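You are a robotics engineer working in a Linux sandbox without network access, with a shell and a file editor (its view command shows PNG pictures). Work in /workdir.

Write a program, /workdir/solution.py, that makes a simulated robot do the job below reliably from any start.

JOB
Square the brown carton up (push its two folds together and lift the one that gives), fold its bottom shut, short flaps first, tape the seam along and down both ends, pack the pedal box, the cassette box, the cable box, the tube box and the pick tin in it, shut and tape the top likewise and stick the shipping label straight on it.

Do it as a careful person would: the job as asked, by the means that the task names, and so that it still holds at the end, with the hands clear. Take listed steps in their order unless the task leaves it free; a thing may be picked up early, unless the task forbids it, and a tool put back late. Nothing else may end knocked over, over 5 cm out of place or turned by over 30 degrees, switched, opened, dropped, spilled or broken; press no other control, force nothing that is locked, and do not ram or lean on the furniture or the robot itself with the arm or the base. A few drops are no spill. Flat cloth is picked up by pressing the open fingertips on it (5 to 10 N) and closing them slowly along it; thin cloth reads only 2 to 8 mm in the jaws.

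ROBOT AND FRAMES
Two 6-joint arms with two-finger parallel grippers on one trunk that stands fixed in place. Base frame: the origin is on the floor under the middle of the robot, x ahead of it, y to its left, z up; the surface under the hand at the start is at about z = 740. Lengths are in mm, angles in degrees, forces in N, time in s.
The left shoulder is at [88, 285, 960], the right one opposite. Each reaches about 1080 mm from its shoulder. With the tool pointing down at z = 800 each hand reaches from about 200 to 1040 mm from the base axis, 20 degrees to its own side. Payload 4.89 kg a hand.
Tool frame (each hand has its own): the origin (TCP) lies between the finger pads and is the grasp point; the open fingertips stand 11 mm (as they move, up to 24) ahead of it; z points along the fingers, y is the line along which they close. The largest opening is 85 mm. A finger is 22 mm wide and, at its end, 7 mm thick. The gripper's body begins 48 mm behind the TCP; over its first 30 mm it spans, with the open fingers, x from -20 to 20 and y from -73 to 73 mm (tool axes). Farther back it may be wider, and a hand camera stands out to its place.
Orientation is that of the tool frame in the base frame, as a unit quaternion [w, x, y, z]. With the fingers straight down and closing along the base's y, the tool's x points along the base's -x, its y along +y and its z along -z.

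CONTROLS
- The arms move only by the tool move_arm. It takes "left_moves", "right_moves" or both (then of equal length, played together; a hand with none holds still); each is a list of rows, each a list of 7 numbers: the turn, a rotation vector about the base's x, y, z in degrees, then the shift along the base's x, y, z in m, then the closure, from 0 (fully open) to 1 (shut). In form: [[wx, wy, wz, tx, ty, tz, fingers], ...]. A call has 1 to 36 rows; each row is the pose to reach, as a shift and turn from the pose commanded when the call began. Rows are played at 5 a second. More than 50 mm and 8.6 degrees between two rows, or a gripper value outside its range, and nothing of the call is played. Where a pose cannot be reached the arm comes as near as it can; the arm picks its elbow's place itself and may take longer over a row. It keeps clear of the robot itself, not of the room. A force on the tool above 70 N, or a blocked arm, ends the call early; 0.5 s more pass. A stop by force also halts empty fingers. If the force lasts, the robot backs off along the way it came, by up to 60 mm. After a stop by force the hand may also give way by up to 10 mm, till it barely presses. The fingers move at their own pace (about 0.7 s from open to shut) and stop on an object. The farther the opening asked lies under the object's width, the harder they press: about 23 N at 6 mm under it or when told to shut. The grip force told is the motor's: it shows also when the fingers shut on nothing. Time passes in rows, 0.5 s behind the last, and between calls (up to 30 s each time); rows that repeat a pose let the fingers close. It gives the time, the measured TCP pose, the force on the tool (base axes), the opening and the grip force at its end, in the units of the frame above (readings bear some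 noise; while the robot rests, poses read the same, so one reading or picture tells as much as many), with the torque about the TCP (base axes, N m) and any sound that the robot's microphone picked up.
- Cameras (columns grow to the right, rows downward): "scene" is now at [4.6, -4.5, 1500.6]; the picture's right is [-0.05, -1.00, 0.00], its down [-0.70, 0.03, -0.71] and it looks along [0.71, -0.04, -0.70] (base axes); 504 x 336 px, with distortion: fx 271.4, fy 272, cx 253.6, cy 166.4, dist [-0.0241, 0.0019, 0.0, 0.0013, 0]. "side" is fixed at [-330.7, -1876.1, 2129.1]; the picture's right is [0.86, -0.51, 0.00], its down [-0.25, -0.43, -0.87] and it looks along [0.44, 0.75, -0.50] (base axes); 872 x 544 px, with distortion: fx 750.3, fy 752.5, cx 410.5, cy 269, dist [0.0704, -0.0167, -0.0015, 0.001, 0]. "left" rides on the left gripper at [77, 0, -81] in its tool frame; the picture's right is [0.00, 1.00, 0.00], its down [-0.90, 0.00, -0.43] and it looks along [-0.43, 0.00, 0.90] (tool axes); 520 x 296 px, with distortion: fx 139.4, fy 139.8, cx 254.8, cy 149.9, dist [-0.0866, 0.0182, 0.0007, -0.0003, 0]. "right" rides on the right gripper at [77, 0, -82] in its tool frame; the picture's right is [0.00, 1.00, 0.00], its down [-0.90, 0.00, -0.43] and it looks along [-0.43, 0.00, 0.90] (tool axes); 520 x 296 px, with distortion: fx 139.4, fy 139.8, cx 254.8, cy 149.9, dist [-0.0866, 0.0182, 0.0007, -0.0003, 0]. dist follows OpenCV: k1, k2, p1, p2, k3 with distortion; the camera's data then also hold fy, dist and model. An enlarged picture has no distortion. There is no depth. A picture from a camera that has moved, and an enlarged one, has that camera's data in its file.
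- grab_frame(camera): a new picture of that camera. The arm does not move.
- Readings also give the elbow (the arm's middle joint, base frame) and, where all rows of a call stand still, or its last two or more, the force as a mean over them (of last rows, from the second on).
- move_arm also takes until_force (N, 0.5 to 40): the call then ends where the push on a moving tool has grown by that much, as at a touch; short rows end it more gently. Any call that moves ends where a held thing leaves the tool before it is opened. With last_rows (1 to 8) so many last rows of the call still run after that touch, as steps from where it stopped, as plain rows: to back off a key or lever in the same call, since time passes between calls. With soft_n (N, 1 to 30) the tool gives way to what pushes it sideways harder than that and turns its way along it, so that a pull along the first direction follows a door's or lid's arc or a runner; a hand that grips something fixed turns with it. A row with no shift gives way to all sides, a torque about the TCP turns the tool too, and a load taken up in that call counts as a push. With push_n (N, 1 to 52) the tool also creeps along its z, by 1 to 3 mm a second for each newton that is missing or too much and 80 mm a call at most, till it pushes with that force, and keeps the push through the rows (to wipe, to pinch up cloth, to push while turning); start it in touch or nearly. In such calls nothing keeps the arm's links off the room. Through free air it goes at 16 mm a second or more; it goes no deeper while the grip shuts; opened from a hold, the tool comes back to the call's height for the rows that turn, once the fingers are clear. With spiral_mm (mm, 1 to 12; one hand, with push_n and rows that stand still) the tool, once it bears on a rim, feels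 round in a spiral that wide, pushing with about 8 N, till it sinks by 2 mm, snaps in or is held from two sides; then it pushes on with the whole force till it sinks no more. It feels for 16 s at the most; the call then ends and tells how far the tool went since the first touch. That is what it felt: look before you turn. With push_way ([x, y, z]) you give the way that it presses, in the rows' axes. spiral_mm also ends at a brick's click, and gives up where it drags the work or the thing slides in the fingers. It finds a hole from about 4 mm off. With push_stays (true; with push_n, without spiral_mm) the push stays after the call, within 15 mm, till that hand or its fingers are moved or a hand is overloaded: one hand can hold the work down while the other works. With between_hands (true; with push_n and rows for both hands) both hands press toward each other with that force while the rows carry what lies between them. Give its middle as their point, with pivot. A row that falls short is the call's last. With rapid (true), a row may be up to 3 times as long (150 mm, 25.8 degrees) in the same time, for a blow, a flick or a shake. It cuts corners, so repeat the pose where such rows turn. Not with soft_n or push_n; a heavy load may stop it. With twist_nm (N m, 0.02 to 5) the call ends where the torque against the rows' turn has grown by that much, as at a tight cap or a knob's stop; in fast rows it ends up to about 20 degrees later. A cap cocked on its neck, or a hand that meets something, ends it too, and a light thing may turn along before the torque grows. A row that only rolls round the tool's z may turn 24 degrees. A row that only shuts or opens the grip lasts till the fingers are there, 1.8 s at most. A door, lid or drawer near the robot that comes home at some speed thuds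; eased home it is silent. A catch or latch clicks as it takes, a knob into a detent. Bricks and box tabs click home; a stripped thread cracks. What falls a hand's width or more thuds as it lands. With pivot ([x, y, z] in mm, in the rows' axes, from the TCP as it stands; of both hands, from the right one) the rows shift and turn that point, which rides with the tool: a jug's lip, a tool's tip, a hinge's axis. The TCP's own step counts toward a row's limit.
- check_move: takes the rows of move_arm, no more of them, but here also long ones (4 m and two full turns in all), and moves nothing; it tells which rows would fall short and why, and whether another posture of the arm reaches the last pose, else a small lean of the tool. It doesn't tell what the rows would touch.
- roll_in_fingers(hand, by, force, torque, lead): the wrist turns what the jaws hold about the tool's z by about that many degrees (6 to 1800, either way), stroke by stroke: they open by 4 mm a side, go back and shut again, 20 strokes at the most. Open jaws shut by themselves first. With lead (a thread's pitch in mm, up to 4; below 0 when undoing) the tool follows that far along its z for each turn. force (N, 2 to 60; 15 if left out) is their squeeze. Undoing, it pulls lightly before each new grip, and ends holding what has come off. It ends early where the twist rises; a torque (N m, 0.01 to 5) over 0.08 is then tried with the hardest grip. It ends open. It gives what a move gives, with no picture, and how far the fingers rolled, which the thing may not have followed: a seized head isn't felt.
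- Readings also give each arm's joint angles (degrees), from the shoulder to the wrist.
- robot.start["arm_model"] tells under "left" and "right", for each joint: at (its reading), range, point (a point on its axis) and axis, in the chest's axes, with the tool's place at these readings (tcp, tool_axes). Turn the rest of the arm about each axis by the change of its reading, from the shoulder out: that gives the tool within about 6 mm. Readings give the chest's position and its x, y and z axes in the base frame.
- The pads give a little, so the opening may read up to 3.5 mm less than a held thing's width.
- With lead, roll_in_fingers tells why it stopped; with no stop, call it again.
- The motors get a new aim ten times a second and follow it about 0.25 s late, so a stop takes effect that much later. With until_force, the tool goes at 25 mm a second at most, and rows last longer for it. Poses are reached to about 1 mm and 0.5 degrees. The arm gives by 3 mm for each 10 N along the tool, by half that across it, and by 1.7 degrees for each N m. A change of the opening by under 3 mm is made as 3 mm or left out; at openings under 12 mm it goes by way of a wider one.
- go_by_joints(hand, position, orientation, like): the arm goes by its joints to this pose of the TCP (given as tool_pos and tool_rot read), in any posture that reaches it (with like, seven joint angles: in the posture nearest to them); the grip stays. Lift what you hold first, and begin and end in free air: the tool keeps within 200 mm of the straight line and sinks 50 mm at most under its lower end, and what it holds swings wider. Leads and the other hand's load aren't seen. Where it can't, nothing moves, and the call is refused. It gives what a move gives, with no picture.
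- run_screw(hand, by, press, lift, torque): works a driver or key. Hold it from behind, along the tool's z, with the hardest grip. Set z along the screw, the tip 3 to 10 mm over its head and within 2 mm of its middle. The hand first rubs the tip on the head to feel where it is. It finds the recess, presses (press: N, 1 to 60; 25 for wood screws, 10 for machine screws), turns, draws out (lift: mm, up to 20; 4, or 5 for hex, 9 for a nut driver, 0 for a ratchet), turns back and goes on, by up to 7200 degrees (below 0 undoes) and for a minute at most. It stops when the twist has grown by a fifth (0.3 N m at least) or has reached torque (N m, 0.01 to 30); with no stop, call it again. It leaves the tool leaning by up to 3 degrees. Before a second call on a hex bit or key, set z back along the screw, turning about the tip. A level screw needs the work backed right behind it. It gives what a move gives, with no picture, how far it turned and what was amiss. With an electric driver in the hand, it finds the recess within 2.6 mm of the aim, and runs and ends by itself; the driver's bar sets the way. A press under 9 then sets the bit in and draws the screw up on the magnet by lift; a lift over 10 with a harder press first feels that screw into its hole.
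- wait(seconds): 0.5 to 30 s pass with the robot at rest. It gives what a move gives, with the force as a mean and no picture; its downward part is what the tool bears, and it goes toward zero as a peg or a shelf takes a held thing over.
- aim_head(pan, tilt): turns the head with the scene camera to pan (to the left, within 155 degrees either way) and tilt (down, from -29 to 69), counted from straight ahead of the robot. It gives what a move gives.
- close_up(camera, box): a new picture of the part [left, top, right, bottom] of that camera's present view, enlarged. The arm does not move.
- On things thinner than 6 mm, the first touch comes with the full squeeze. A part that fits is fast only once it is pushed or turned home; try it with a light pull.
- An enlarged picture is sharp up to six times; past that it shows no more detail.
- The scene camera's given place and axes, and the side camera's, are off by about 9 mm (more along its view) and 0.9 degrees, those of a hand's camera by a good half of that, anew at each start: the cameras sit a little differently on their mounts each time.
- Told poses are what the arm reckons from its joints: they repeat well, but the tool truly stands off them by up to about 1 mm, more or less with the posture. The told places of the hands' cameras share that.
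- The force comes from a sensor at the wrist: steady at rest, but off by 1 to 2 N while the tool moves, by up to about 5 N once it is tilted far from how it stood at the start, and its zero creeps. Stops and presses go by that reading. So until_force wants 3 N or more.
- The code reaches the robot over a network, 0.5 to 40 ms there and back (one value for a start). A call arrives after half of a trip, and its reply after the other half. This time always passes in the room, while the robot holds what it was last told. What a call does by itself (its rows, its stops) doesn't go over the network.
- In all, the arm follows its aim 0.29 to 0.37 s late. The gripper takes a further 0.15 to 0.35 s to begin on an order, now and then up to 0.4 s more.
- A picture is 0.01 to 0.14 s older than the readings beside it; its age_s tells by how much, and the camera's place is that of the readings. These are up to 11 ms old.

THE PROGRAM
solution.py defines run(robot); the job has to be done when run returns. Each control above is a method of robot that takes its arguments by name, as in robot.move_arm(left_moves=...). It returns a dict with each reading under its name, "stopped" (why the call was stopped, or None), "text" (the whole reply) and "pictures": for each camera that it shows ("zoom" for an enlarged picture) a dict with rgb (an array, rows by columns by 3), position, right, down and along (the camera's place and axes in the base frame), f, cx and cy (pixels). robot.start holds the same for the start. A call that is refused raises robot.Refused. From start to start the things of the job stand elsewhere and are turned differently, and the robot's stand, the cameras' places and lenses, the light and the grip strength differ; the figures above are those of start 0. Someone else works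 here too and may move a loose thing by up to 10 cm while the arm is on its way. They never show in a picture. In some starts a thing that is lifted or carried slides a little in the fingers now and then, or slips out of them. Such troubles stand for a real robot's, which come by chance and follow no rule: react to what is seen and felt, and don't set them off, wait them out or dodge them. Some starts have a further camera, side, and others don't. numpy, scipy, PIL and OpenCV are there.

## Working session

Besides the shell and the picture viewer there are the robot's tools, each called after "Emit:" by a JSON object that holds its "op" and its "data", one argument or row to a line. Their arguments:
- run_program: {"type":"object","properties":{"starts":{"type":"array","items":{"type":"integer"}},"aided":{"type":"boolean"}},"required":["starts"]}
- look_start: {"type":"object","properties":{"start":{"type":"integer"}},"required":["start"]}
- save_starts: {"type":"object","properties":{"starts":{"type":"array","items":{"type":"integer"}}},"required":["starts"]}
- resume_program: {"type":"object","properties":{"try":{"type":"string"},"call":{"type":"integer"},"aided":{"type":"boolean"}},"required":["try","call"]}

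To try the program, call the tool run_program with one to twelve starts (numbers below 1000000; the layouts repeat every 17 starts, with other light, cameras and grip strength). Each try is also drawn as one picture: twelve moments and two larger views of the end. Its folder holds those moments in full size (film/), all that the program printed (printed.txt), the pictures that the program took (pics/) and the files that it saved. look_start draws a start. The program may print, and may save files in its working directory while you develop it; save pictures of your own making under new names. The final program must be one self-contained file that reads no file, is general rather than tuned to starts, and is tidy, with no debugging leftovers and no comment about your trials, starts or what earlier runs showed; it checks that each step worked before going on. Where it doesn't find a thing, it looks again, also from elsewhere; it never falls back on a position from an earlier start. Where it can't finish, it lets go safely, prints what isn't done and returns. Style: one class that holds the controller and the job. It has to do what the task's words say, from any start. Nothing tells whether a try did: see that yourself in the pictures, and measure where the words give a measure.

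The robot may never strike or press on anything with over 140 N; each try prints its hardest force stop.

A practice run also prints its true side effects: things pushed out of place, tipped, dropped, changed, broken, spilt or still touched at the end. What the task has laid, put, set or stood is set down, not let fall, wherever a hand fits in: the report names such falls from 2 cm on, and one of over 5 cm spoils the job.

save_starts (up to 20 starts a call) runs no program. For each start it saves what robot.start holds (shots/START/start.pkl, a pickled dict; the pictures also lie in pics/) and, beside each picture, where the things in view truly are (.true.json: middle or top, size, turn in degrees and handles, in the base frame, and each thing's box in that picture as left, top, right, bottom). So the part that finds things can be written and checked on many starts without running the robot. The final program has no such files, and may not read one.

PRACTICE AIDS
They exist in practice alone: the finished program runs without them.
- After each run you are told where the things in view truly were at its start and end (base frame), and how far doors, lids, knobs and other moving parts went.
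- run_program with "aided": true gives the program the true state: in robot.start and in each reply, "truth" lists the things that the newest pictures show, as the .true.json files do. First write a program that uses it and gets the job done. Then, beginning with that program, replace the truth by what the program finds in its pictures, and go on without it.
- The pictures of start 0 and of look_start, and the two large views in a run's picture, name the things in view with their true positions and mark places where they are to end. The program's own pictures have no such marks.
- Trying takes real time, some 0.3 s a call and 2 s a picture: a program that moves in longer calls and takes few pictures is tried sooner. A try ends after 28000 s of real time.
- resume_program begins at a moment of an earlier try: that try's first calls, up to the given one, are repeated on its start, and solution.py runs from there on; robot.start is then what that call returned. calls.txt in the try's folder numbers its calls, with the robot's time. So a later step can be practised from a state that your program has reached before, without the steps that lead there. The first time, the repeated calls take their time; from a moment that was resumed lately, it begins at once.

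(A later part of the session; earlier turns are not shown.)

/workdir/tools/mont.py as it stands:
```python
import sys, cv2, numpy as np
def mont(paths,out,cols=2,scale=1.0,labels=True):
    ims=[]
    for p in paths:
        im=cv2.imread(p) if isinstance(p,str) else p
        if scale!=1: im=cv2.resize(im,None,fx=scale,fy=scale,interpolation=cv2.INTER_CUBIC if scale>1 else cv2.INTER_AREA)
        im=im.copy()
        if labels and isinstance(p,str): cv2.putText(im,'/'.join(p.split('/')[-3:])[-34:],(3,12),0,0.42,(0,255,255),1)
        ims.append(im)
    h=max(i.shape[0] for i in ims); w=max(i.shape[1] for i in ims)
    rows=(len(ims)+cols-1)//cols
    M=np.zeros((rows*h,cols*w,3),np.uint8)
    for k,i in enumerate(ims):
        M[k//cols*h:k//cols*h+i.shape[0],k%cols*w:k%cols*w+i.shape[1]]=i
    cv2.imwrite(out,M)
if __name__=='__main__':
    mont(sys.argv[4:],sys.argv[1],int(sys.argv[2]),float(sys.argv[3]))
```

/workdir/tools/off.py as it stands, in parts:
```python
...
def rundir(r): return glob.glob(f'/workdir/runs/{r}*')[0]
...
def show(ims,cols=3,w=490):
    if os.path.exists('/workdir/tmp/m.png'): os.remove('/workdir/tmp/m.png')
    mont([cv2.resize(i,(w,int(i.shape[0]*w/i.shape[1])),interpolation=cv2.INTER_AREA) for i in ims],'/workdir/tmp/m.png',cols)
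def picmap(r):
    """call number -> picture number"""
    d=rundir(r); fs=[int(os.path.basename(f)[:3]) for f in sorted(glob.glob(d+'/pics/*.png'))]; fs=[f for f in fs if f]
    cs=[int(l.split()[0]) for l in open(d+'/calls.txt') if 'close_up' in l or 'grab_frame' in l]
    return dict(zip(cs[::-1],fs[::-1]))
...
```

View /workdir/tmp/m1.png

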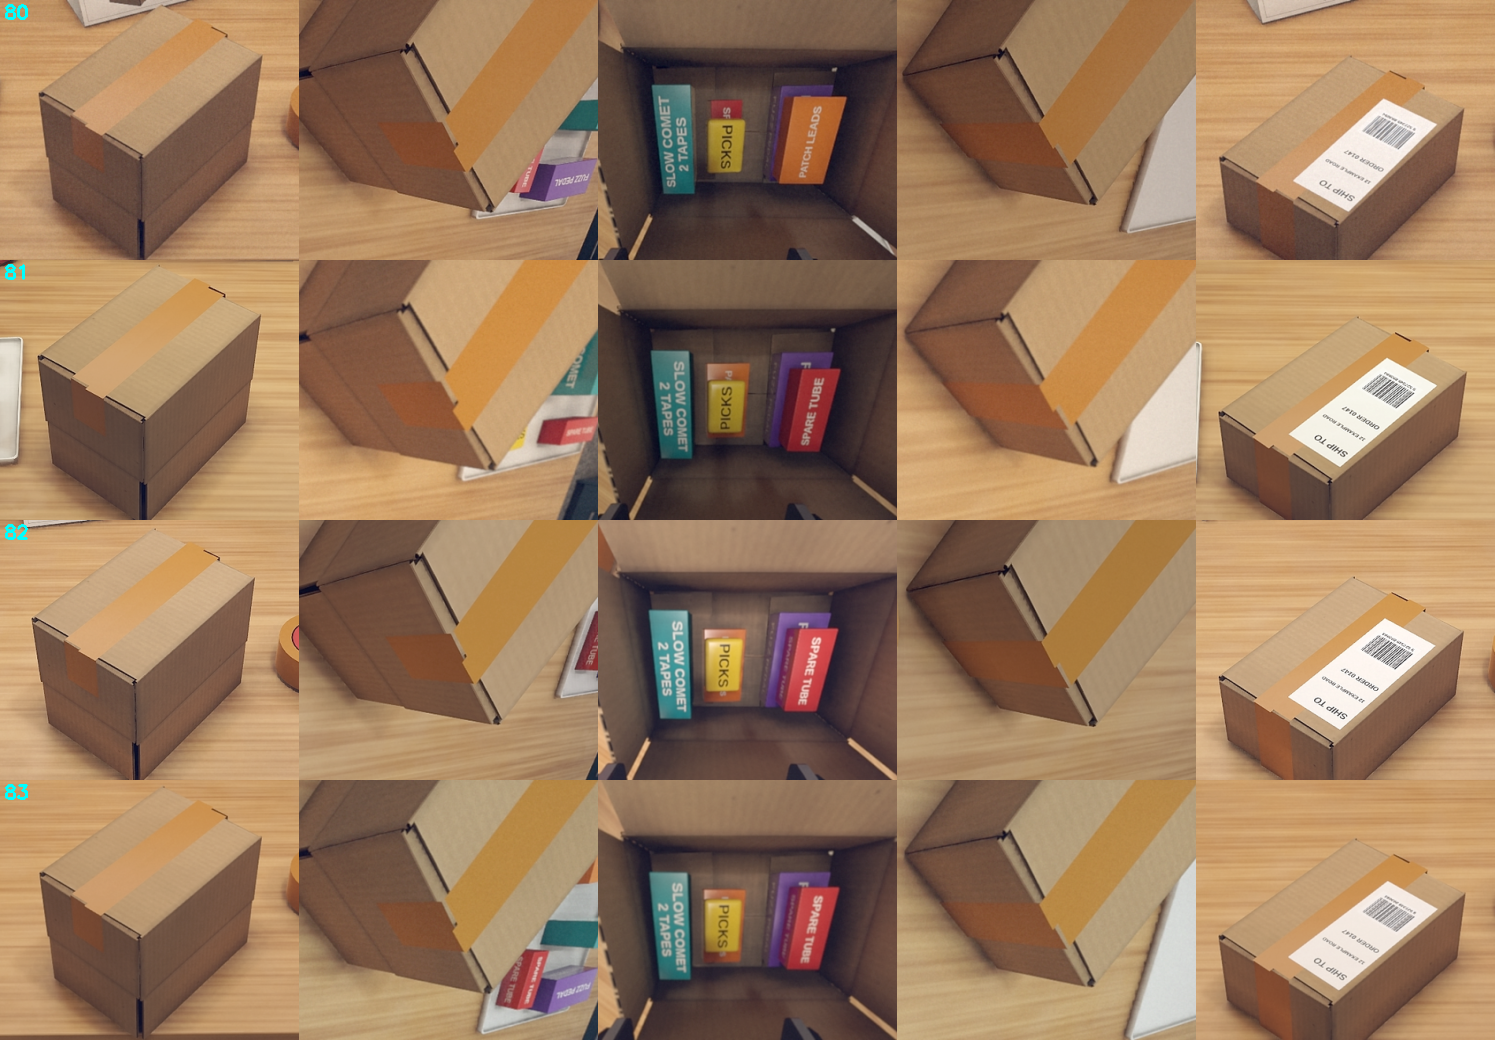

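View /workdir/tmp/m2.png

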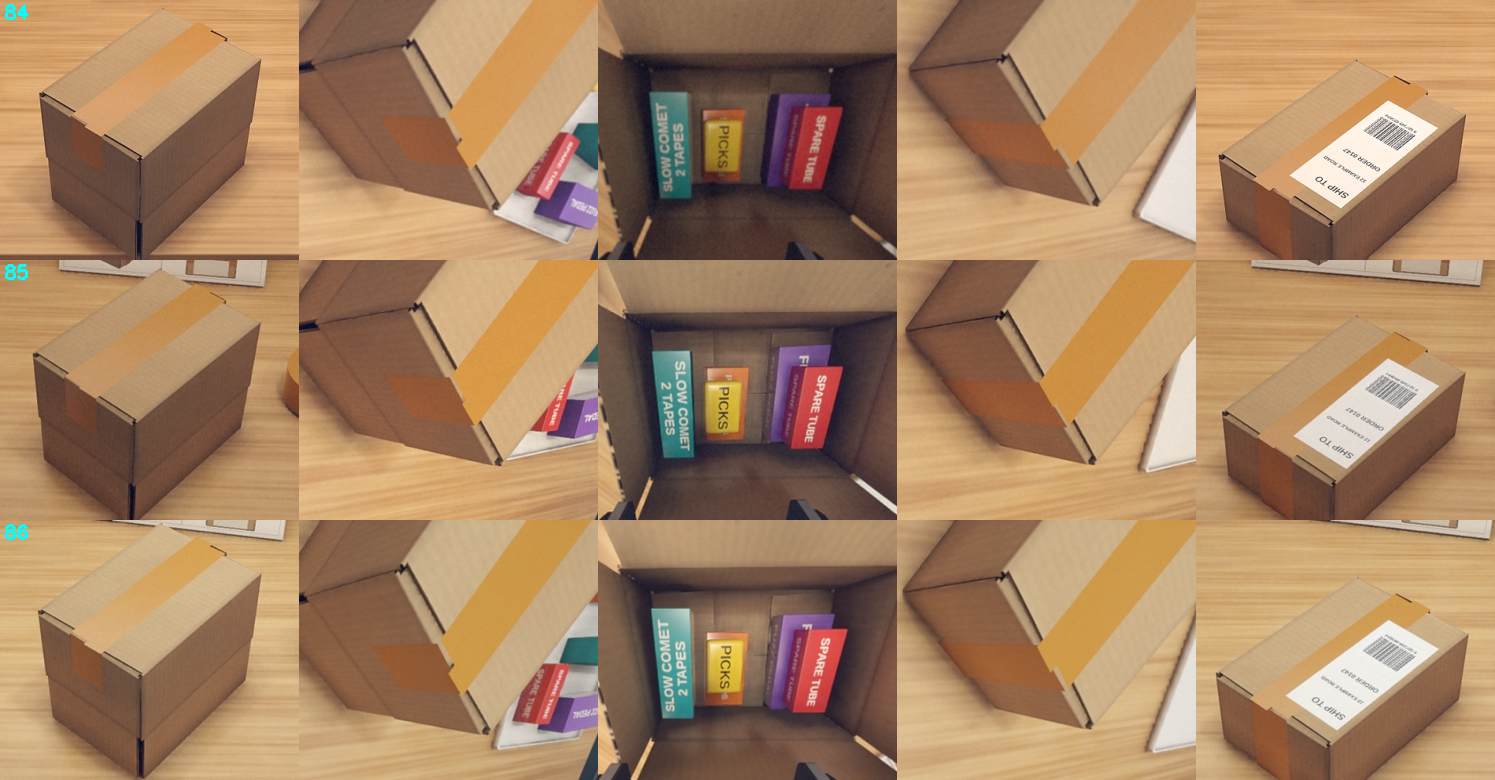

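View /workdir/tmp/m3.png

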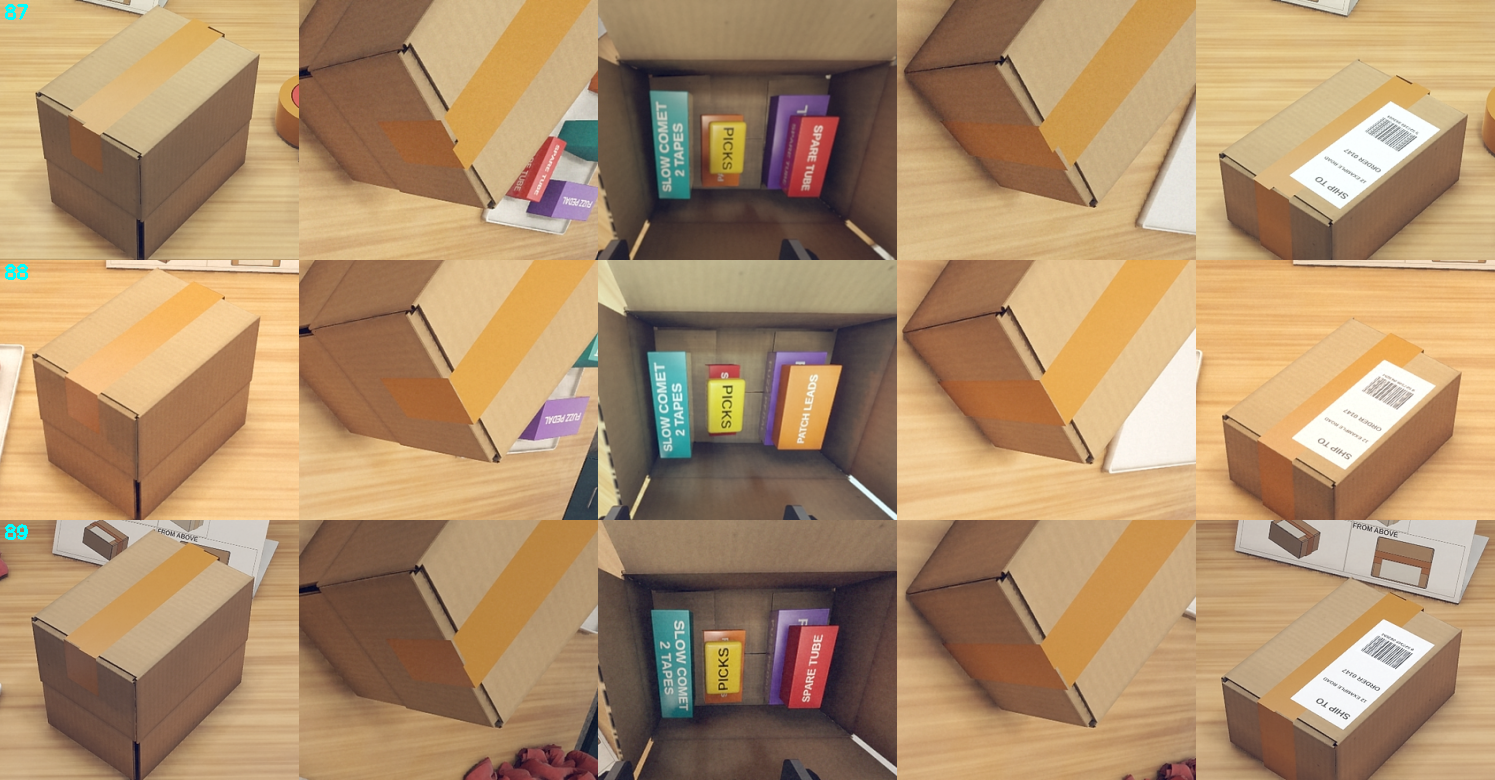

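View /workdir/runs/099_start88/film.png

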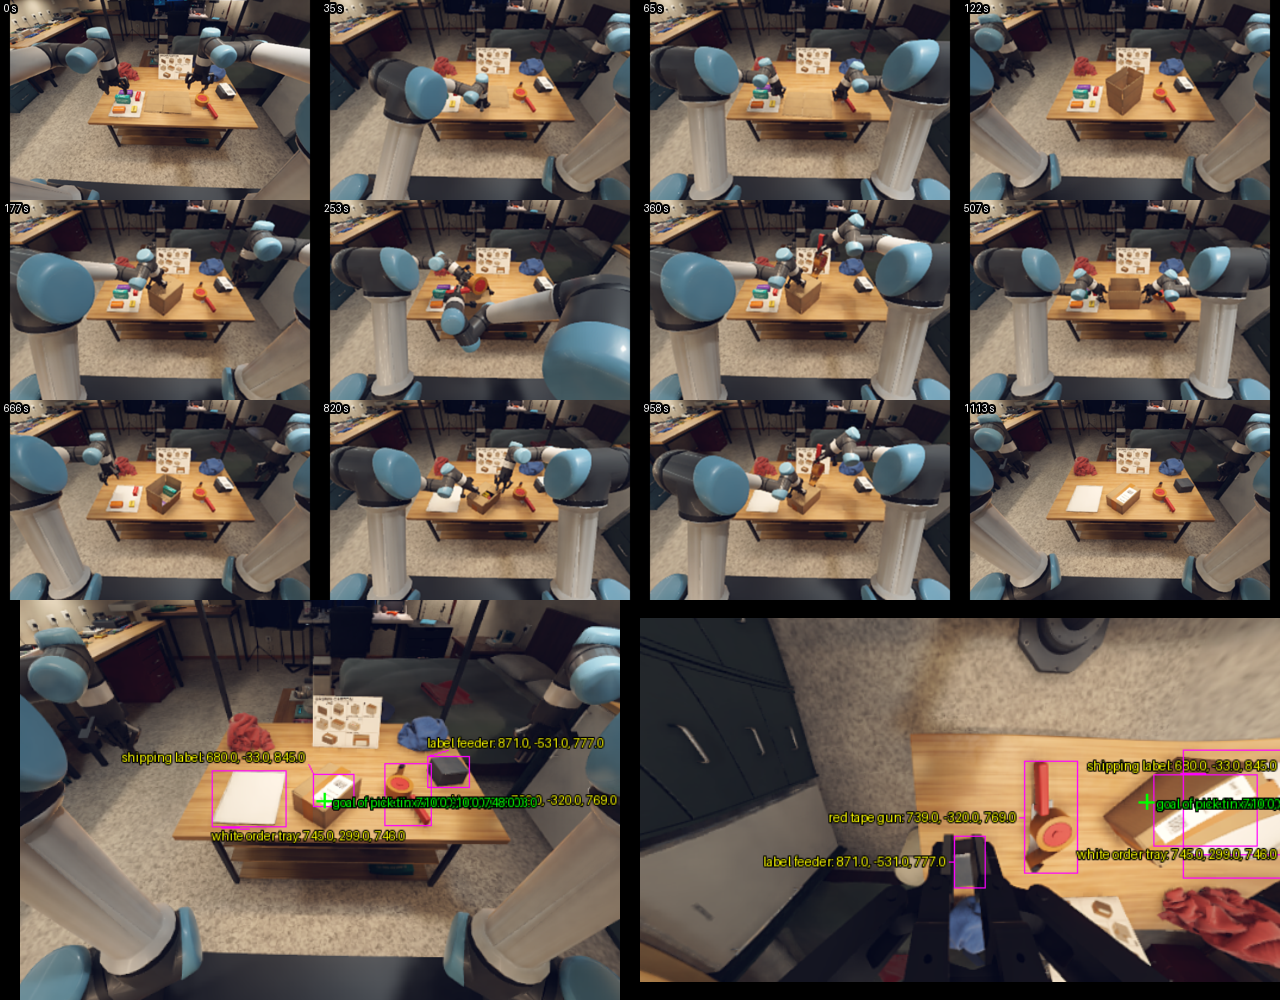

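```bash
cd /workdir; ls runs/099_start88 runs/099_start88/film; ls tmp | head -100; grep -n "does not tear off" -B40 -A25 solution.py | sed -n 1,140p
```

```text
runs/099_start88:
calls.txt
film
film.png
pics
printed.txt
solution.py

runs/099_start88/film:
00_0s.png
01_35s.png
02_65s.png
03_122s.png
04_177s.png
05_253s.png
06_360s.png
07_507s.png
08_666s.png
09_820s.png
10_958s.png
11_1113s.png
I_068_start40.pkl
S67.pkl
V67.pkl
__pycache__
cal.py
cal2.py
cal3.py
cal4.py
cal5.py
col.py
conf.py
conf2.py
conf3.py
e.py
e1.py
e2.py
e3.py
e4.py
e5.py
e6.py
e7.py
e8.py
gundev.py
gunpath.py
gunpath2.py
h.py
h2.py
held_all.pkl
inspset.pkl
k1.py
m.png
m1.png
m2.png
m3.png
moved.py
o.py
packer_060.py
packer_067pre.py
packer_072.py
pur.py
rch.py
slots.py
sq.py
sq2.py
t.py
t1.py
t2.py
t3.py
turn.py
v.py
v1.py
v2.py
v3.py
v4.py
v5.py
whole.py
1722-            poses = (with_roller_at(grip, y, top + z, lean) for y, z, lean in way)
1723-            return self.go(RIGHT, *poses, frame=carton, **options)
1724-
1725-        if angle_between(grip, gun_grip()) > 15 or distance(grip, gun_grip()) > 35:
1726-            raise RuntimeError("the tape gun has slid in the fingers")
1727-
1728-        # The tape sticks where the roller presses, so each face is felt for first. Corners are passed clear.
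1729-        roll((-145, -53, -5), step=30)
1730-        unloaded = self.force(RIGHT)
1731-        roll((-124, -53, -5), step=6)
1732-        carton = shifted(carton, along * (self.bear(RIGHT, along, 6.5, unloaded, 0.6, 12) - 2))
1733-        roll((-122, -4, -5), step=10)
1734-        roll((-127, 2, -5), (-126, 11, -5), (-118, 19, -5), (-105, 19, -5), (-105, 19, -5), step=6)
1735-        unloaded = self.force(RIGHT)
1736-        roll((-105, 12, -5), step=4)
1737-        grip = shifted(grip, X * self.bear(RIGHT, -Z, 7, unloaded, 2.5, 12))
1738-        if not roll((-20, 12, 0), step=10, until_force=8):
1739-            self.go(RIGHT, self.off(RIGHT, Z * 15), step=10)
1740-            roll((-20, 24, 0), (-20, 12, 0), step=10)
1741-
1742-        # Now the tape holds the flaps, and the left hand makes way and keeps the carton from sliding.
1743-        self.go(LEFT, self.off(LEFT, Z * 20 + along * 10), placed(carton, beside_seam(top, 22)))
1744-        idle = self.force(LEFT)
1745-        self.go(LEFT, beside_seam(top, -8), frame=carton, step=6)
1746-        self.bear(LEFT, -Z, 26, idle, 2.3, 8)
1747-        roll((60, 10.5, 25), (104, 9, 42), step=12)
1748-        roll((114, 12, 46), (124, 11, 52), (133, 6, 58), (133, -6, 58), step=6)
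1749-        unloaded = self.force(RIGHT)
1750-        roll((124, -8, 58), step=6)
1751-        carton = shifted(carton, -along * (self.bear(RIGHT, -along, 6.5, unloaded, 0.8, 12) - 2))
1752-        roll((122, -51, 58), step=6)
1753-
1754-        # Tilting the gun brings its blade onto the tape.
1755-        roll((122, -51, 50), turn=3)
1756-        self.heard = ""
1757-        for lean in range(47, 28, -3):
1758-            roll((122, -51, lean), turn=1.5)
1759-            if "snap" in self.heard:
1760-                break
1761-        else:
1762:            raise RuntimeError("the tape does not tear off")
1763-        self.tape_cut = True
1764-        roll((150, -48, lean + 3), step=10)
1765-        self.go(LEFT, self.off(LEFT, vec(30, 60, 60)))
1766-        self.park(LEFT)
1767-
1768-    def is_taped(self):
1769-        """Look at the seam and both end walls; the far one shows only to the right hand's camera."""
1770-        carton, top = self.find(CARTON), self.height
1771-        view = self.look(SCENE, carton.p + Z * top / 2, 480)
1772-        covers = [tape_cover(view, carton, (0, -105, top), (0, 105, top)),
1773-                  tape_cover(view, carton, (0, HALF_LENGTH, top - 10), (0, HALF_LENGTH, top - 38))]
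1774-        self.go(RIGHT, Pose(at(carton, (-115, -288, top + 110)), rot(X, 25) @ down(), OPEN), Pose())
1775-        view = self.look(RIGHT, at(carton, (0, -HALF_LENGTH, top - 25)), 300)
1776-        covers.append(tape_cover(view, carton, (0, -HALF_LENGTH, top - 10), (0, -HALF_LENGTH, top - 38)))
1777-        self.park(RIGHT)
1778-        return min(covers) > 0.8
1779-
1780-    def keep_flaps_down(self):
1781-        """Put the left hand on the long flaps, unless it is still there from folding them."""
1782-        if distance(self.aim[LEFT], placed(self.places[CARTON], on_seam(self.height, -6))) > 25:
1783-            self.park(LEFT)
1784-            carton = self.approach_carton(lambda seen: self.go(LEFT, on_seam(self.height, 110, 70), frame=seen), LEFT)
1785-            unloaded = self.force(LEFT)
1786-            self.go(LEFT, on_seam(self.height, 15, 70), on_seam(self.height, -3), frame=carton, step=10)
1787-            self.hold_seam(unloaded)
```

```bash
cd /workdir && sed -n 150,270p runs/099_start88/calls.txt | awk '{printf "%s:%s:%s  ", $1,$2,$4} END{print ""}'; ls runs/099_start88/pics | grep png | sed -n 190,300p | tr '\n' ' '; sed -n 1787,1830p solution.py; cat tools/off.py
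```

```text
150:224.7:move_arm  151:225.7:move_arm  152:226.8:move_arm  153:227.9:move_arm  154:228.9:move_arm  155:233.7:move_arm  156:238.0:move_arm  157:239.6:move_arm  158:240.7:move_arm  159:246.6:move_arm  160:250.5:move_arm  161:251.6:move_arm  162:252.6:move_arm  163:253.7:move_arm  164:256.0:move_arm  165:257.2:move_arm  166:258.3:move_arm  167:259.4:move_arm  168:260.4:move_arm  169:261.5:move_arm  170:262.6:move_arm  171:263.7:move_arm  172:264.7:move_arm  173:271.0:move_arm  174:276.5:move_arm  175:278.7:move_arm  176:279.6:move_arm  177:281.6:move_arm  178:282.9:move_arm  179:284.0:move_arm  180:289.6:move_arm  181:290.7:move_arm  182:294.2:move_arm  183:294.2:close_up  184:296.3:close_up  185:302.3:move_arm  186:302.3:close_up  187:305.3:move_arm  188:306.2:move_arm  189:307.3:move_arm  190:308.1:move_arm  191:311.3:move_arm  192:312.2:move_arm  193:313.2:move_arm  194:314.5:move_arm  195:315.8:move_arm  196:316.9:move_arm  197:323.2:move_arm  198:323.2:close_up  199:327.2:move_arm  200:327.3:close_up  201:330.4:move_arm  202:331.5:move_arm  203:332.6:move_arm  204:332.6:close_up  205:334.8:close_up  206:340.6:move_arm  207:340.6:close_up  208:341.7:move_arm  209:344.7:move_arm  210:346.6:move_arm  211:346.6:grab_frame  212:346.6:close_up  213:353.9:move_arm  214:353.9:grab_frame  215:353.9:close_up  216:355.6:move_arm  217:357.1:move_arm  218:358.2:move_arm  219:359.9:move_arm  220:362.5:move_arm  221:363.6:move_arm  222:364.7:move_arm  223:369.4:move_arm  224:373.5:move_arm  225:375.1:move_arm  226:376.2:move_arm  227:381.5:move_arm  228:385.4:move_arm  229:386.4:move_arm  230:387.5:move_arm  231:388.6:move_arm  232:390.8:move_arm  233:392.1:move_arm  234:393.2:move_arm  235:394.2:move_arm  236:395.3:move_arm  237:396.8:move_arm  238:397.8:move_arm  239:398.7:move_arm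  240:399.8:move_arm  241:403.1:move_arm  242:403.1:grab_frame  243:403.1:close_up  244:411.7:move_arm  245:416.4:move_arm  246:419.0:move_arm  247:420.9:move_arm  248:422.1:move_arm  249:423.2:move_arm  250:429.1:move_arm  251:429.1:close_up  252:431.2:close_up  253:434.8:move_arm  254:434.8:grab_frame  255:434.8:close_up  256:435.7:move_arm  257:438.6:move_arm  258:438.6:close_up  259:442.6:move_arm  260:442.6:close_up  261:446.9:move_arm  262:449.0:move_arm  263:451.0:move_arm  264:452.9:move_arm  265:454.0:move_arm  266:456.9:move_arm  267:456.9:close_up  268:456.9:close_up  269:464.1:move_arm  270:464.1:close_up  
592_right.png 593_zoom.png 595_right.png 596_zoom.png 599_zoom.png 601_zoom.png 608_zoom.png 612_zoom.png 614_zoom.png 621_zoom.png 623_zoom.png 627_right.png 628_zoom.png 630_right.png 631_zoom.png 659_right.png 660_zoom.png 669_zoom.png 670_zoom.png 672_right.png 673_zoom.png 676_zoom.png 678_zoom.png 685_zoom.png 686_zoom.png 687_zoom.png 689_zoom.png 695_zoom.png 696_zoom.png 720_zoom.png 721_zoom.png             self.hold_seam(unloaded)

    def lay_strip(self):
        """Tape the seam, put the tape gun down and look at the work."""
        self.attempt(self.recover_gun, tries=2)
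        if not self.tape_cut:
            self.keep_flaps_down()
            self.take_gun()
            self.run_tape()
            self.return_gun()
        self.park(LEFT, RIGHT)
        self.tape_cut = False
        if not self.is_taped():
            raise RuntimeError("the tape does not cover the seam and both ends")

    def tape(self):
        self.gun_home = None
        self.attempt(self.lay_strip, tries=6, hands=[RIGHT])
        self.attempt(self.tidy_gun)

    # ------------------------------------------------------------------------------------ packing

    def look_down(self, point):
        """Views of a point of the carton's frame from three sides, in that frame."""
        carton, views = self.places[CARTON], []
        for x, y, yaw in ((35, -45, 0), (35, 75, 0), (45, -40, -90)):
            eye = reachable(LEFT, at(carton, point + vec(x, y, 0)), 220)
            self.go(LEFT, Pose(eye, down(carton.yaw + yaw), OPEN), Pose())
            view = self.look(LEFT, at(carton, (*point[:2], 30)), 520)
            views.append(seen_from(carton, without_tools(view, self.places)))
        return views

    def inspect(self, point, items=ITEMS):
        """Note how the items lie that show around a point of the carton's frame."""
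        views = self.look_down(point)
        for item in items:
            known = self.boxes.get(item.name)
            box = known and box_nearby(views, known) or spot_in_space(views, item)
            if box:
                self.boxes[item.name] = box

    def on_tray(self, item, grasp):
        """The hand's pose with an item at its place on the tray."""
        (x, y, _), yaw = self.places[item.name]
import sys,json,pickle,glob,os; sys.path[:0]=['/workdir','/workdir/tools']
from packer import *
import packer
from mont import mont
np.set_printoptions(precision=1,suppress=True,linewidth=200)
def rundir(r): return glob.glob(f'/workdir/runs/{r}*')[0]
def state(r,k=0): return pickle.load(open(f'{rundir(r)}/state{k}.pkl','rb'))
def load(r,n,cam=SCENE,st=None):
    st=st or state(r); f=glob.glob(f'{rundir(r)}/pics/{int(n):03d}_*.png')[0]; j=json.load(open(f[:-4]+'.json'))
    rgb=cv2.imread(f)[...,::-1].astype(np.float32)*st['gains'].get(cam,1)
    v=View(rgb.astype(np.float32),vec(*j['position'])-Z*st['table'],np.column_stack([j[a] for a in('right','down','along')]),j['f'],vec(j['cx'],j['cy']))
    return remounted(v,st['mounts'][cam])
def bgr(v): return np.ascontiguousarray(v.rgb.clip(0,255).astype(np.uint8)[...,::-1])
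def dots(im,v,pts,c=(0,255,0)):
    for p in project(v,np.reshape(pts,(-1,3))): cv2.circle(im,(int(p[0]*8),int(p[1]*8)),6,c,-1,cv2.LINE_AA,3)
    return im
def show(ims,cols=3,w=490):
    if os.path.exists('/workdir/tmp/m.png'): os.remove('/workdir/tmp/m.png')
    mont([cv2.resize(i,(w,int(i.shape[0]*w/i.shape[1])),interpolation=cv2.INTER_AREA) for i in ims],'/workdir/tmp/m.png',cols)
def picmap(r):
    """call number -> picture number"""
    d=rundir(r); fs=[int(os.path.basename(f)[:3]) for f in sorted(glob.glob(d+'/pics/*.png'))]; fs=[f for f in fs if f]
    cs=[int(l.split()[0]) for l in open(d+'/calls.txt') if 'close_up' in l or 'grab_frame' in l]
    return dict(zip(cs[::-1],fs[::-1]))
def pic(r,call,cam=SCENE,st=None): return load(r,picmap(r)[call],cam,st)
def logged(r,word): return [int(l[1:l.index(']')]) for l in open(rundir(r)+('/notes.txt' if os.path.exists(rundir(r)+'/notes.txt') else '/printed.txt')) if l.startswith('[') and word in l]
```

```bash
cd /workdir && cat > tmp/e9.py <<'E'
import sys; sys.path.insert(0,'/workdir/tools')
from off import *
r='099_start88'; pm=picmap(r); ims=[]
for c in [k for k in sorted(pm) if 135<=k<=256]:
    f=glob.glob(f'{rundir(r)}/pics/{pm[c]:03d}_*.png')[0]; im=cv2.imread(f)
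    if 'zoom' not in f: continue
    im=cv2.resize(im,(370,250),interpolation=cv2.INTER_AREA); cv2.putText(im,str(c),(4,18),0,.6,(255,255,0),2); ims.append(im)
print(len(ims)); show(ims,4,370)
E
python3 tmp/e9.py
```

```text
17
```

View /workdir/tmp/m.png

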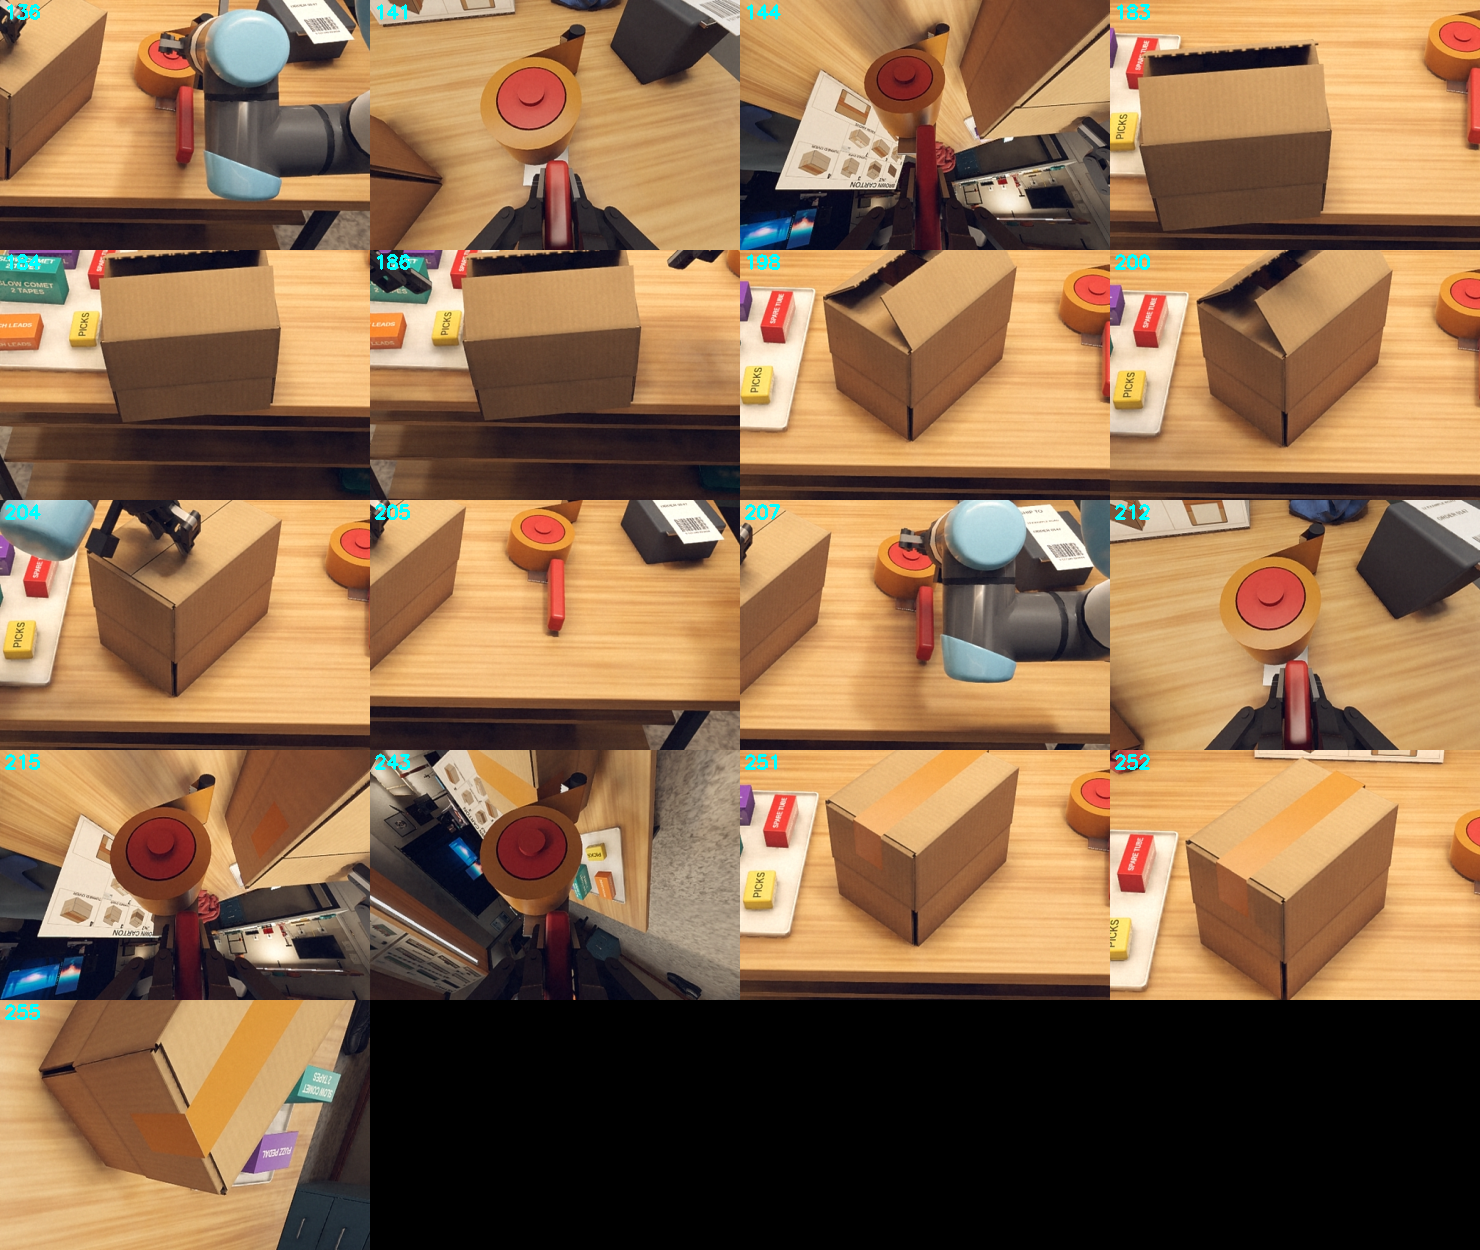

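```bash
cd /workdir && grep -n "def take_gun" solution.py && sed -n 1575,1727p solution.py && grep -n "def gun_grip" -A22 solution.py && grep -n "def with_roller_at" -A10 solution.py && grep -n "def grip_on_gun" -A45 solution.py
```

```text
1683:    def take_gun(self):
    def grip_handle(self, grip):
        if not self.go(RIGHT, grip, step=15, until_force=12):
            raise RuntimeError("the fingers do not get round the tape gun's handle")
        self.grip(8, RIGHT)
        if not 12 < self.pose(RIGHT).opening < 28:
            raise RuntimeError("the tape gun's handle is not in the fingers")

    def turn_gun(self, goal_of):
        """Slide the tape gun round on the table, from where it is found to the place that follows from that."""
        def upright(place, up=0.0):
            return placed(place, Pose(vec(25, 0, 2 + up), down()))

        place = self.approach_gun(lambda seen: self.go(
            RIGHT, upright(seen, 230)._replace(opening=45), upright(seen, 90), Pose()))
        self.grip_handle(upright(place))
        self.places[GUN] = goal_of(place)
        self.go(RIGHT, upright(self.places[GUN]), step=12, turn=4)
        self.grip(45, RIGHT)
        self.park(RIGHT)
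        self.find(GUN)

    def tidy_gun(self):
        self.recover_gun()
        place = self.find(GUN)
        if distance(place, self.gun_home) > 15 or abs(wrap(place.yaw - self.gun_home.yaw)) > 6:
            self.turn_gun(lambda _: self.gun_home)

    def locate_gun(self):
        """Look at the fallen tape gun from several sides; gives how it lies."""
        carton, view = self.places[CARTON], self.look(SCENE, MIDDLE, 1300)
        glimpses = sorted((middle_of(view, patch, GUN_LEVEL) for patch in red_patches(view)),
                          key=lambda point: np.linalg.norm(point - self.gun_home.p))
        glimpses = [point for point in glimpses if point[0] < 1250 and point[1] < carton.p[1] + 170]
        for point in (*glimpses[:2], carton.p + vec(240, -60, 0), self.gun_home.p, carton.p + vec(-20, -130, 0)):
            views = [self.look(SCENE, point, 700)]
            for x, y, yaw in ((30, -70, 0), (30, 70, 0), (0, 40, 90)):
                R = rot(Y, -np.interp(point[0], (750, 1000), (0, 18))) @ down(yaw)
                self.go(RIGHT, Pose(reachable(RIGHT, point + vec(x, y, 0), TRAVEL, R), R, OPEN), Pose())
                views.append(self.look(RIGHT, point, 760))
            found = spot_fallen_gun(views)
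            if found and found.fit > 0.55 and found.place.p[1] < carton.p[1] + 200:
                return found.place
        raise RuntimeError("the tape gun is nowhere to be seen")

    def come_over(self, pose, height):
        """Take the right hand over everything, and down to some height over a pose."""
        self.go(RIGHT, pose._replace(p=reachable(RIGHT, pose.p, TRAVEL - 30, pose.R)), shifted(pose, Z * height),
                Pose())

    def press_on(self, point, force):
        pose = poking(point)
        self.come_over(pose, 40)
        unloaded = self.force(RIGHT)
        self.go(RIGHT, shifted(pose, -Z * 20), step=8, until_force=3)
        self.bear(RIGHT, -Z, force, unloaded, 2.0, 8)

    def topple_gun(self, gun):
        """Tip the tape gun over from its edge onto its plate, with a fingertip on its roll."""
        across = -unit(gun.R[:, 2] * vec(1, 1, 0))
        self.press_on(gun.p + gun.R @ GUN_ROLL + across * 8 + Z * 53, 6)
        self.go(RIGHT, *(self.off(RIGHT, across * shift + Z * rise) for shift, rise in ((30, 0), (60, -14), (60, 80))),
                step=10)

    def drag_gun(self, gun):
        """Draw the tape gun past the carton and then toward its place, with a fingertip on its roll."""
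        roll, carton = gun.p + gun.R @ GUN_ROLL, self.places[CARTON]
        past = carton.p + vec(215 * np.sign(roll[0] - carton.p[0]), -200, 0)
        way = ((past if roll[1] > past[1] + 60 else at(self.gun_home, GUN_ROLL)) - roll) * vec(1, 1, 0)
        self.press_on(roll + Z * 28, 12)
        self.go(RIGHT, self.off(RIGHT, unit(way) * min(150, np.linalg.norm(way))), step=10, until_force=14)
        self.go(RIGHT, self.off(RIGHT, Z * 60))

    def swing_gun(self, gun):
        """Lift the tape gun and lay it down upright where it belongs; False if the hand cannot get at it."""
        carton, label, height = self.places[CARTON], self.places[LABEL], self.level + HINGE + FLAP
        obstacles = [Box(carton.p + Z * height / 2, rot(Z, carton.yaw), (2 * HALF_WIDTH, 2 * HALF_LENGTH, height)),
                     Box(label.p - Z * 37, rot(Z, label.yaw), FEEDER_SIZE),
                     Box(gun.p + gun.R @ GUN_ROLL, gun.R, (150, 106, 58))]
        for lean, facing in product((48, 24, 0, -24, -42), (0, 180)):
            way = swinging_way(gun, within_wrist_range(self.gun_home), lean, facing)
            grip = way[0]._replace(opening=45)
            if hand_gap(grip, obstacles) > 2 and self.in_reach(RIGHT, [shifted(grip, Z * 60), *way]):
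                self.come_over(grip, 60)
                self.grip_handle(grip)
                self.go(RIGHT, *way, step=15, turn=6)
                self.grip(45, RIGHT)
                return self.go(RIGHT, self.off(RIGHT, Z * 100))
        return False

    def recover_gun(self):
        """If the tape gun has fallen, bring it back to where and how it lay."""
        for _ in range(8):
            if GUN not in self.fallen:
                return
            gun = self.locate_gun()
            place, ends = Place(vec(*gun.p[:2], GUN_LEVEL), heading_of(gun.R[:, 0])), [-X * 55, GUN_ROLLER]
            if gun.R[2, 2] > 0.98 and max(np.linalg.norm(at(place, ends) - at(self.gun_home, ends), axis=1)) < 150:
                self.places[GUN] = place
                self.fallen.remove(GUN)
                self.park(RIGHT)
                self.tidy_gun()
            elif abs(gun.R[2, 1]) > 0.6:
                self.topple_gun(gun)
            elif not self.swing_gun(gun):
                self.drag_gun(gun)
            self.park(RIGHT)
        raise RuntimeError("the tape gun cannot be set right")

    def take_gun(self):
        """Grip the tape gun and bring it to the carton's far end."""
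        def hover(place):
            over = placed(place, gun_grip())
            self.go(RIGHT, Pose(reachable(RIGHT, over.p, 250), down(90), 45), shifted(over, Z * 110), Pose())

        if wrist_slack(self.find(GUN)) < 12:
            self.turn_gun(within_wrist_range)
        grip = placed(self.approach_gun(hover), gun_grip())
        self.go(RIGHT, shifted(grip, Z * 60))
        self.grip_handle(grip)
        self.loads[RIGHT], self.first_hub = Load(GUN, grip._replace(opening=50)), self.look_at_hub()
        self.go(RIGHT, *(self.off(RIGHT, Z * up) for up in (12, 25, 40, 60)),
                *carrying_way(gun_grip(), self.places[GUN], self.places[CARTON]), Pose(), step=30, turn=7)

    def return_gun(self):
        grip, carton = self.check_grip_on_gun(), self.places[CARTON]
        over = (placed(carton, with_roller_at(grip, y, self.height + 70, lean)) for y, lean in ((150, 35), (-140, -5)))
        self.go(RIGHT, *over, *carrying_way(grip, self.places[GUN], carton)[1::-1], turn=7)
        self.lower_load(RIGHT)

    def look_at_hub(self):
        hand = self.pose(RIGHT)
        return hub_offset(self.look(RIGHT, hand.p + hand.R @ vec(50, 0, 40), 380), hand)

    def check_grip_on_gun(self):
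        """Look how the tape gun sits in the fingers by now; gives that grip."""
        slide = self.look_at_hub() - self.first_hub
        grip = gun_grip(slide * (np.hypot(slide[0], slide[2]) > 5 or abs(slide[3]) > 3))
        self.loads[RIGHT] = Load(GUN, placed(self.places[GUN], grip)._replace(opening=50))
        return grip

    def run_tape(self):
        """One strip: up the far end wall, along the seam and down the near end wall, where it is cut."""
        carton, top, grip = self.places[CARTON], self.height, self.check_grip_on_gun()
        along = rot(Z, carton.yaw) @ Y

        def roll(*way, **options):
            """Take the roller through points (along the seam, over the top, the handle's lean)."""
            poses = (with_roller_at(grip, y, top + z, lean) for y, z, lean in way)
            return self.go(RIGHT, *poses, frame=carton, **options)

        if angle_between(grip, gun_grip()) > 15 or distance(grip, gun_grip()) > 35:
            raise RuntimeError("the tape gun has slid in the fingers")

256:def gun_grip(slide=(0, 0, 0, 0)):
257-    """The hand on the tape gun's handle, in the gun's frame; pitched so that the handle bears on the palm.
258-
259-    The gun may have slid between the pads, by a shift of its hub and a pitch about it.
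260-    """
261-    x, _, z, pitch = slide
262-    return Pose(GUN_HUB + rot(Y, -pitch) @ (vec(45 - x, 0, 2 - z) - GUN_HUB), rot(Y, -48 - pitch) @ down(180))
263-
264-
265-def wrist_slack(gun):
266-    """How far the gun points to the right of the arm that takes it; near zero the wrist is at its stop."""
267-    grip = placed(gun, gun_grip())
268-    wrist = grip.p - grip.R[:, 2] * WRIST_BACK - SHOULDER[RIGHT]
269-    return wrap(heading_of(wrist) - np.degrees(np.arcsin(WRIST_ASIDE / np.hypot(*wrist[:2]))) - gun.yaw)
270-
271-
272-def within_wrist_range(gun):
273-    """The gun's place, turned about its head as far as the wrist needs it."""
274-    places = (Place(at(gun, X * 180) - rot(Z, gun.yaw - turn) @ X * 180, gun.yaw - turn) for turn in range(180))
275-    return next(place for place in places if wrist_slack(place) > 14)
276-
277-
278-def poking(point):
309:def with_roller_at(grip, y, z, lean):
310-    """The hand that has the gun's roller over the seam, its handle leaning the way that the tape runs."""
311-    axes = rot(X, -lean) @ np.column_stack([-Z, -Y, -X])
312-    return Pose(vec(0, y, z) + axes @ (grip.p - GUN_ROLLER), axes @ grip.R)
313-
314-
315-def carrying_way(grip, gun, carton):
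316-    """Poses that take the gun from over its place, clear of the label's feeder, to the carton's far end."""
317-    lifted = shifted(placed(gun, grip), Z * 140)._replace(opening=8)
318-    high, low = (placed(carton, with_roller_at(grip, -190, z, -5))._replace(opening=8) for z in (150, 70))
319-    return [lifted, between(lifted, high, 0.55), low]
```

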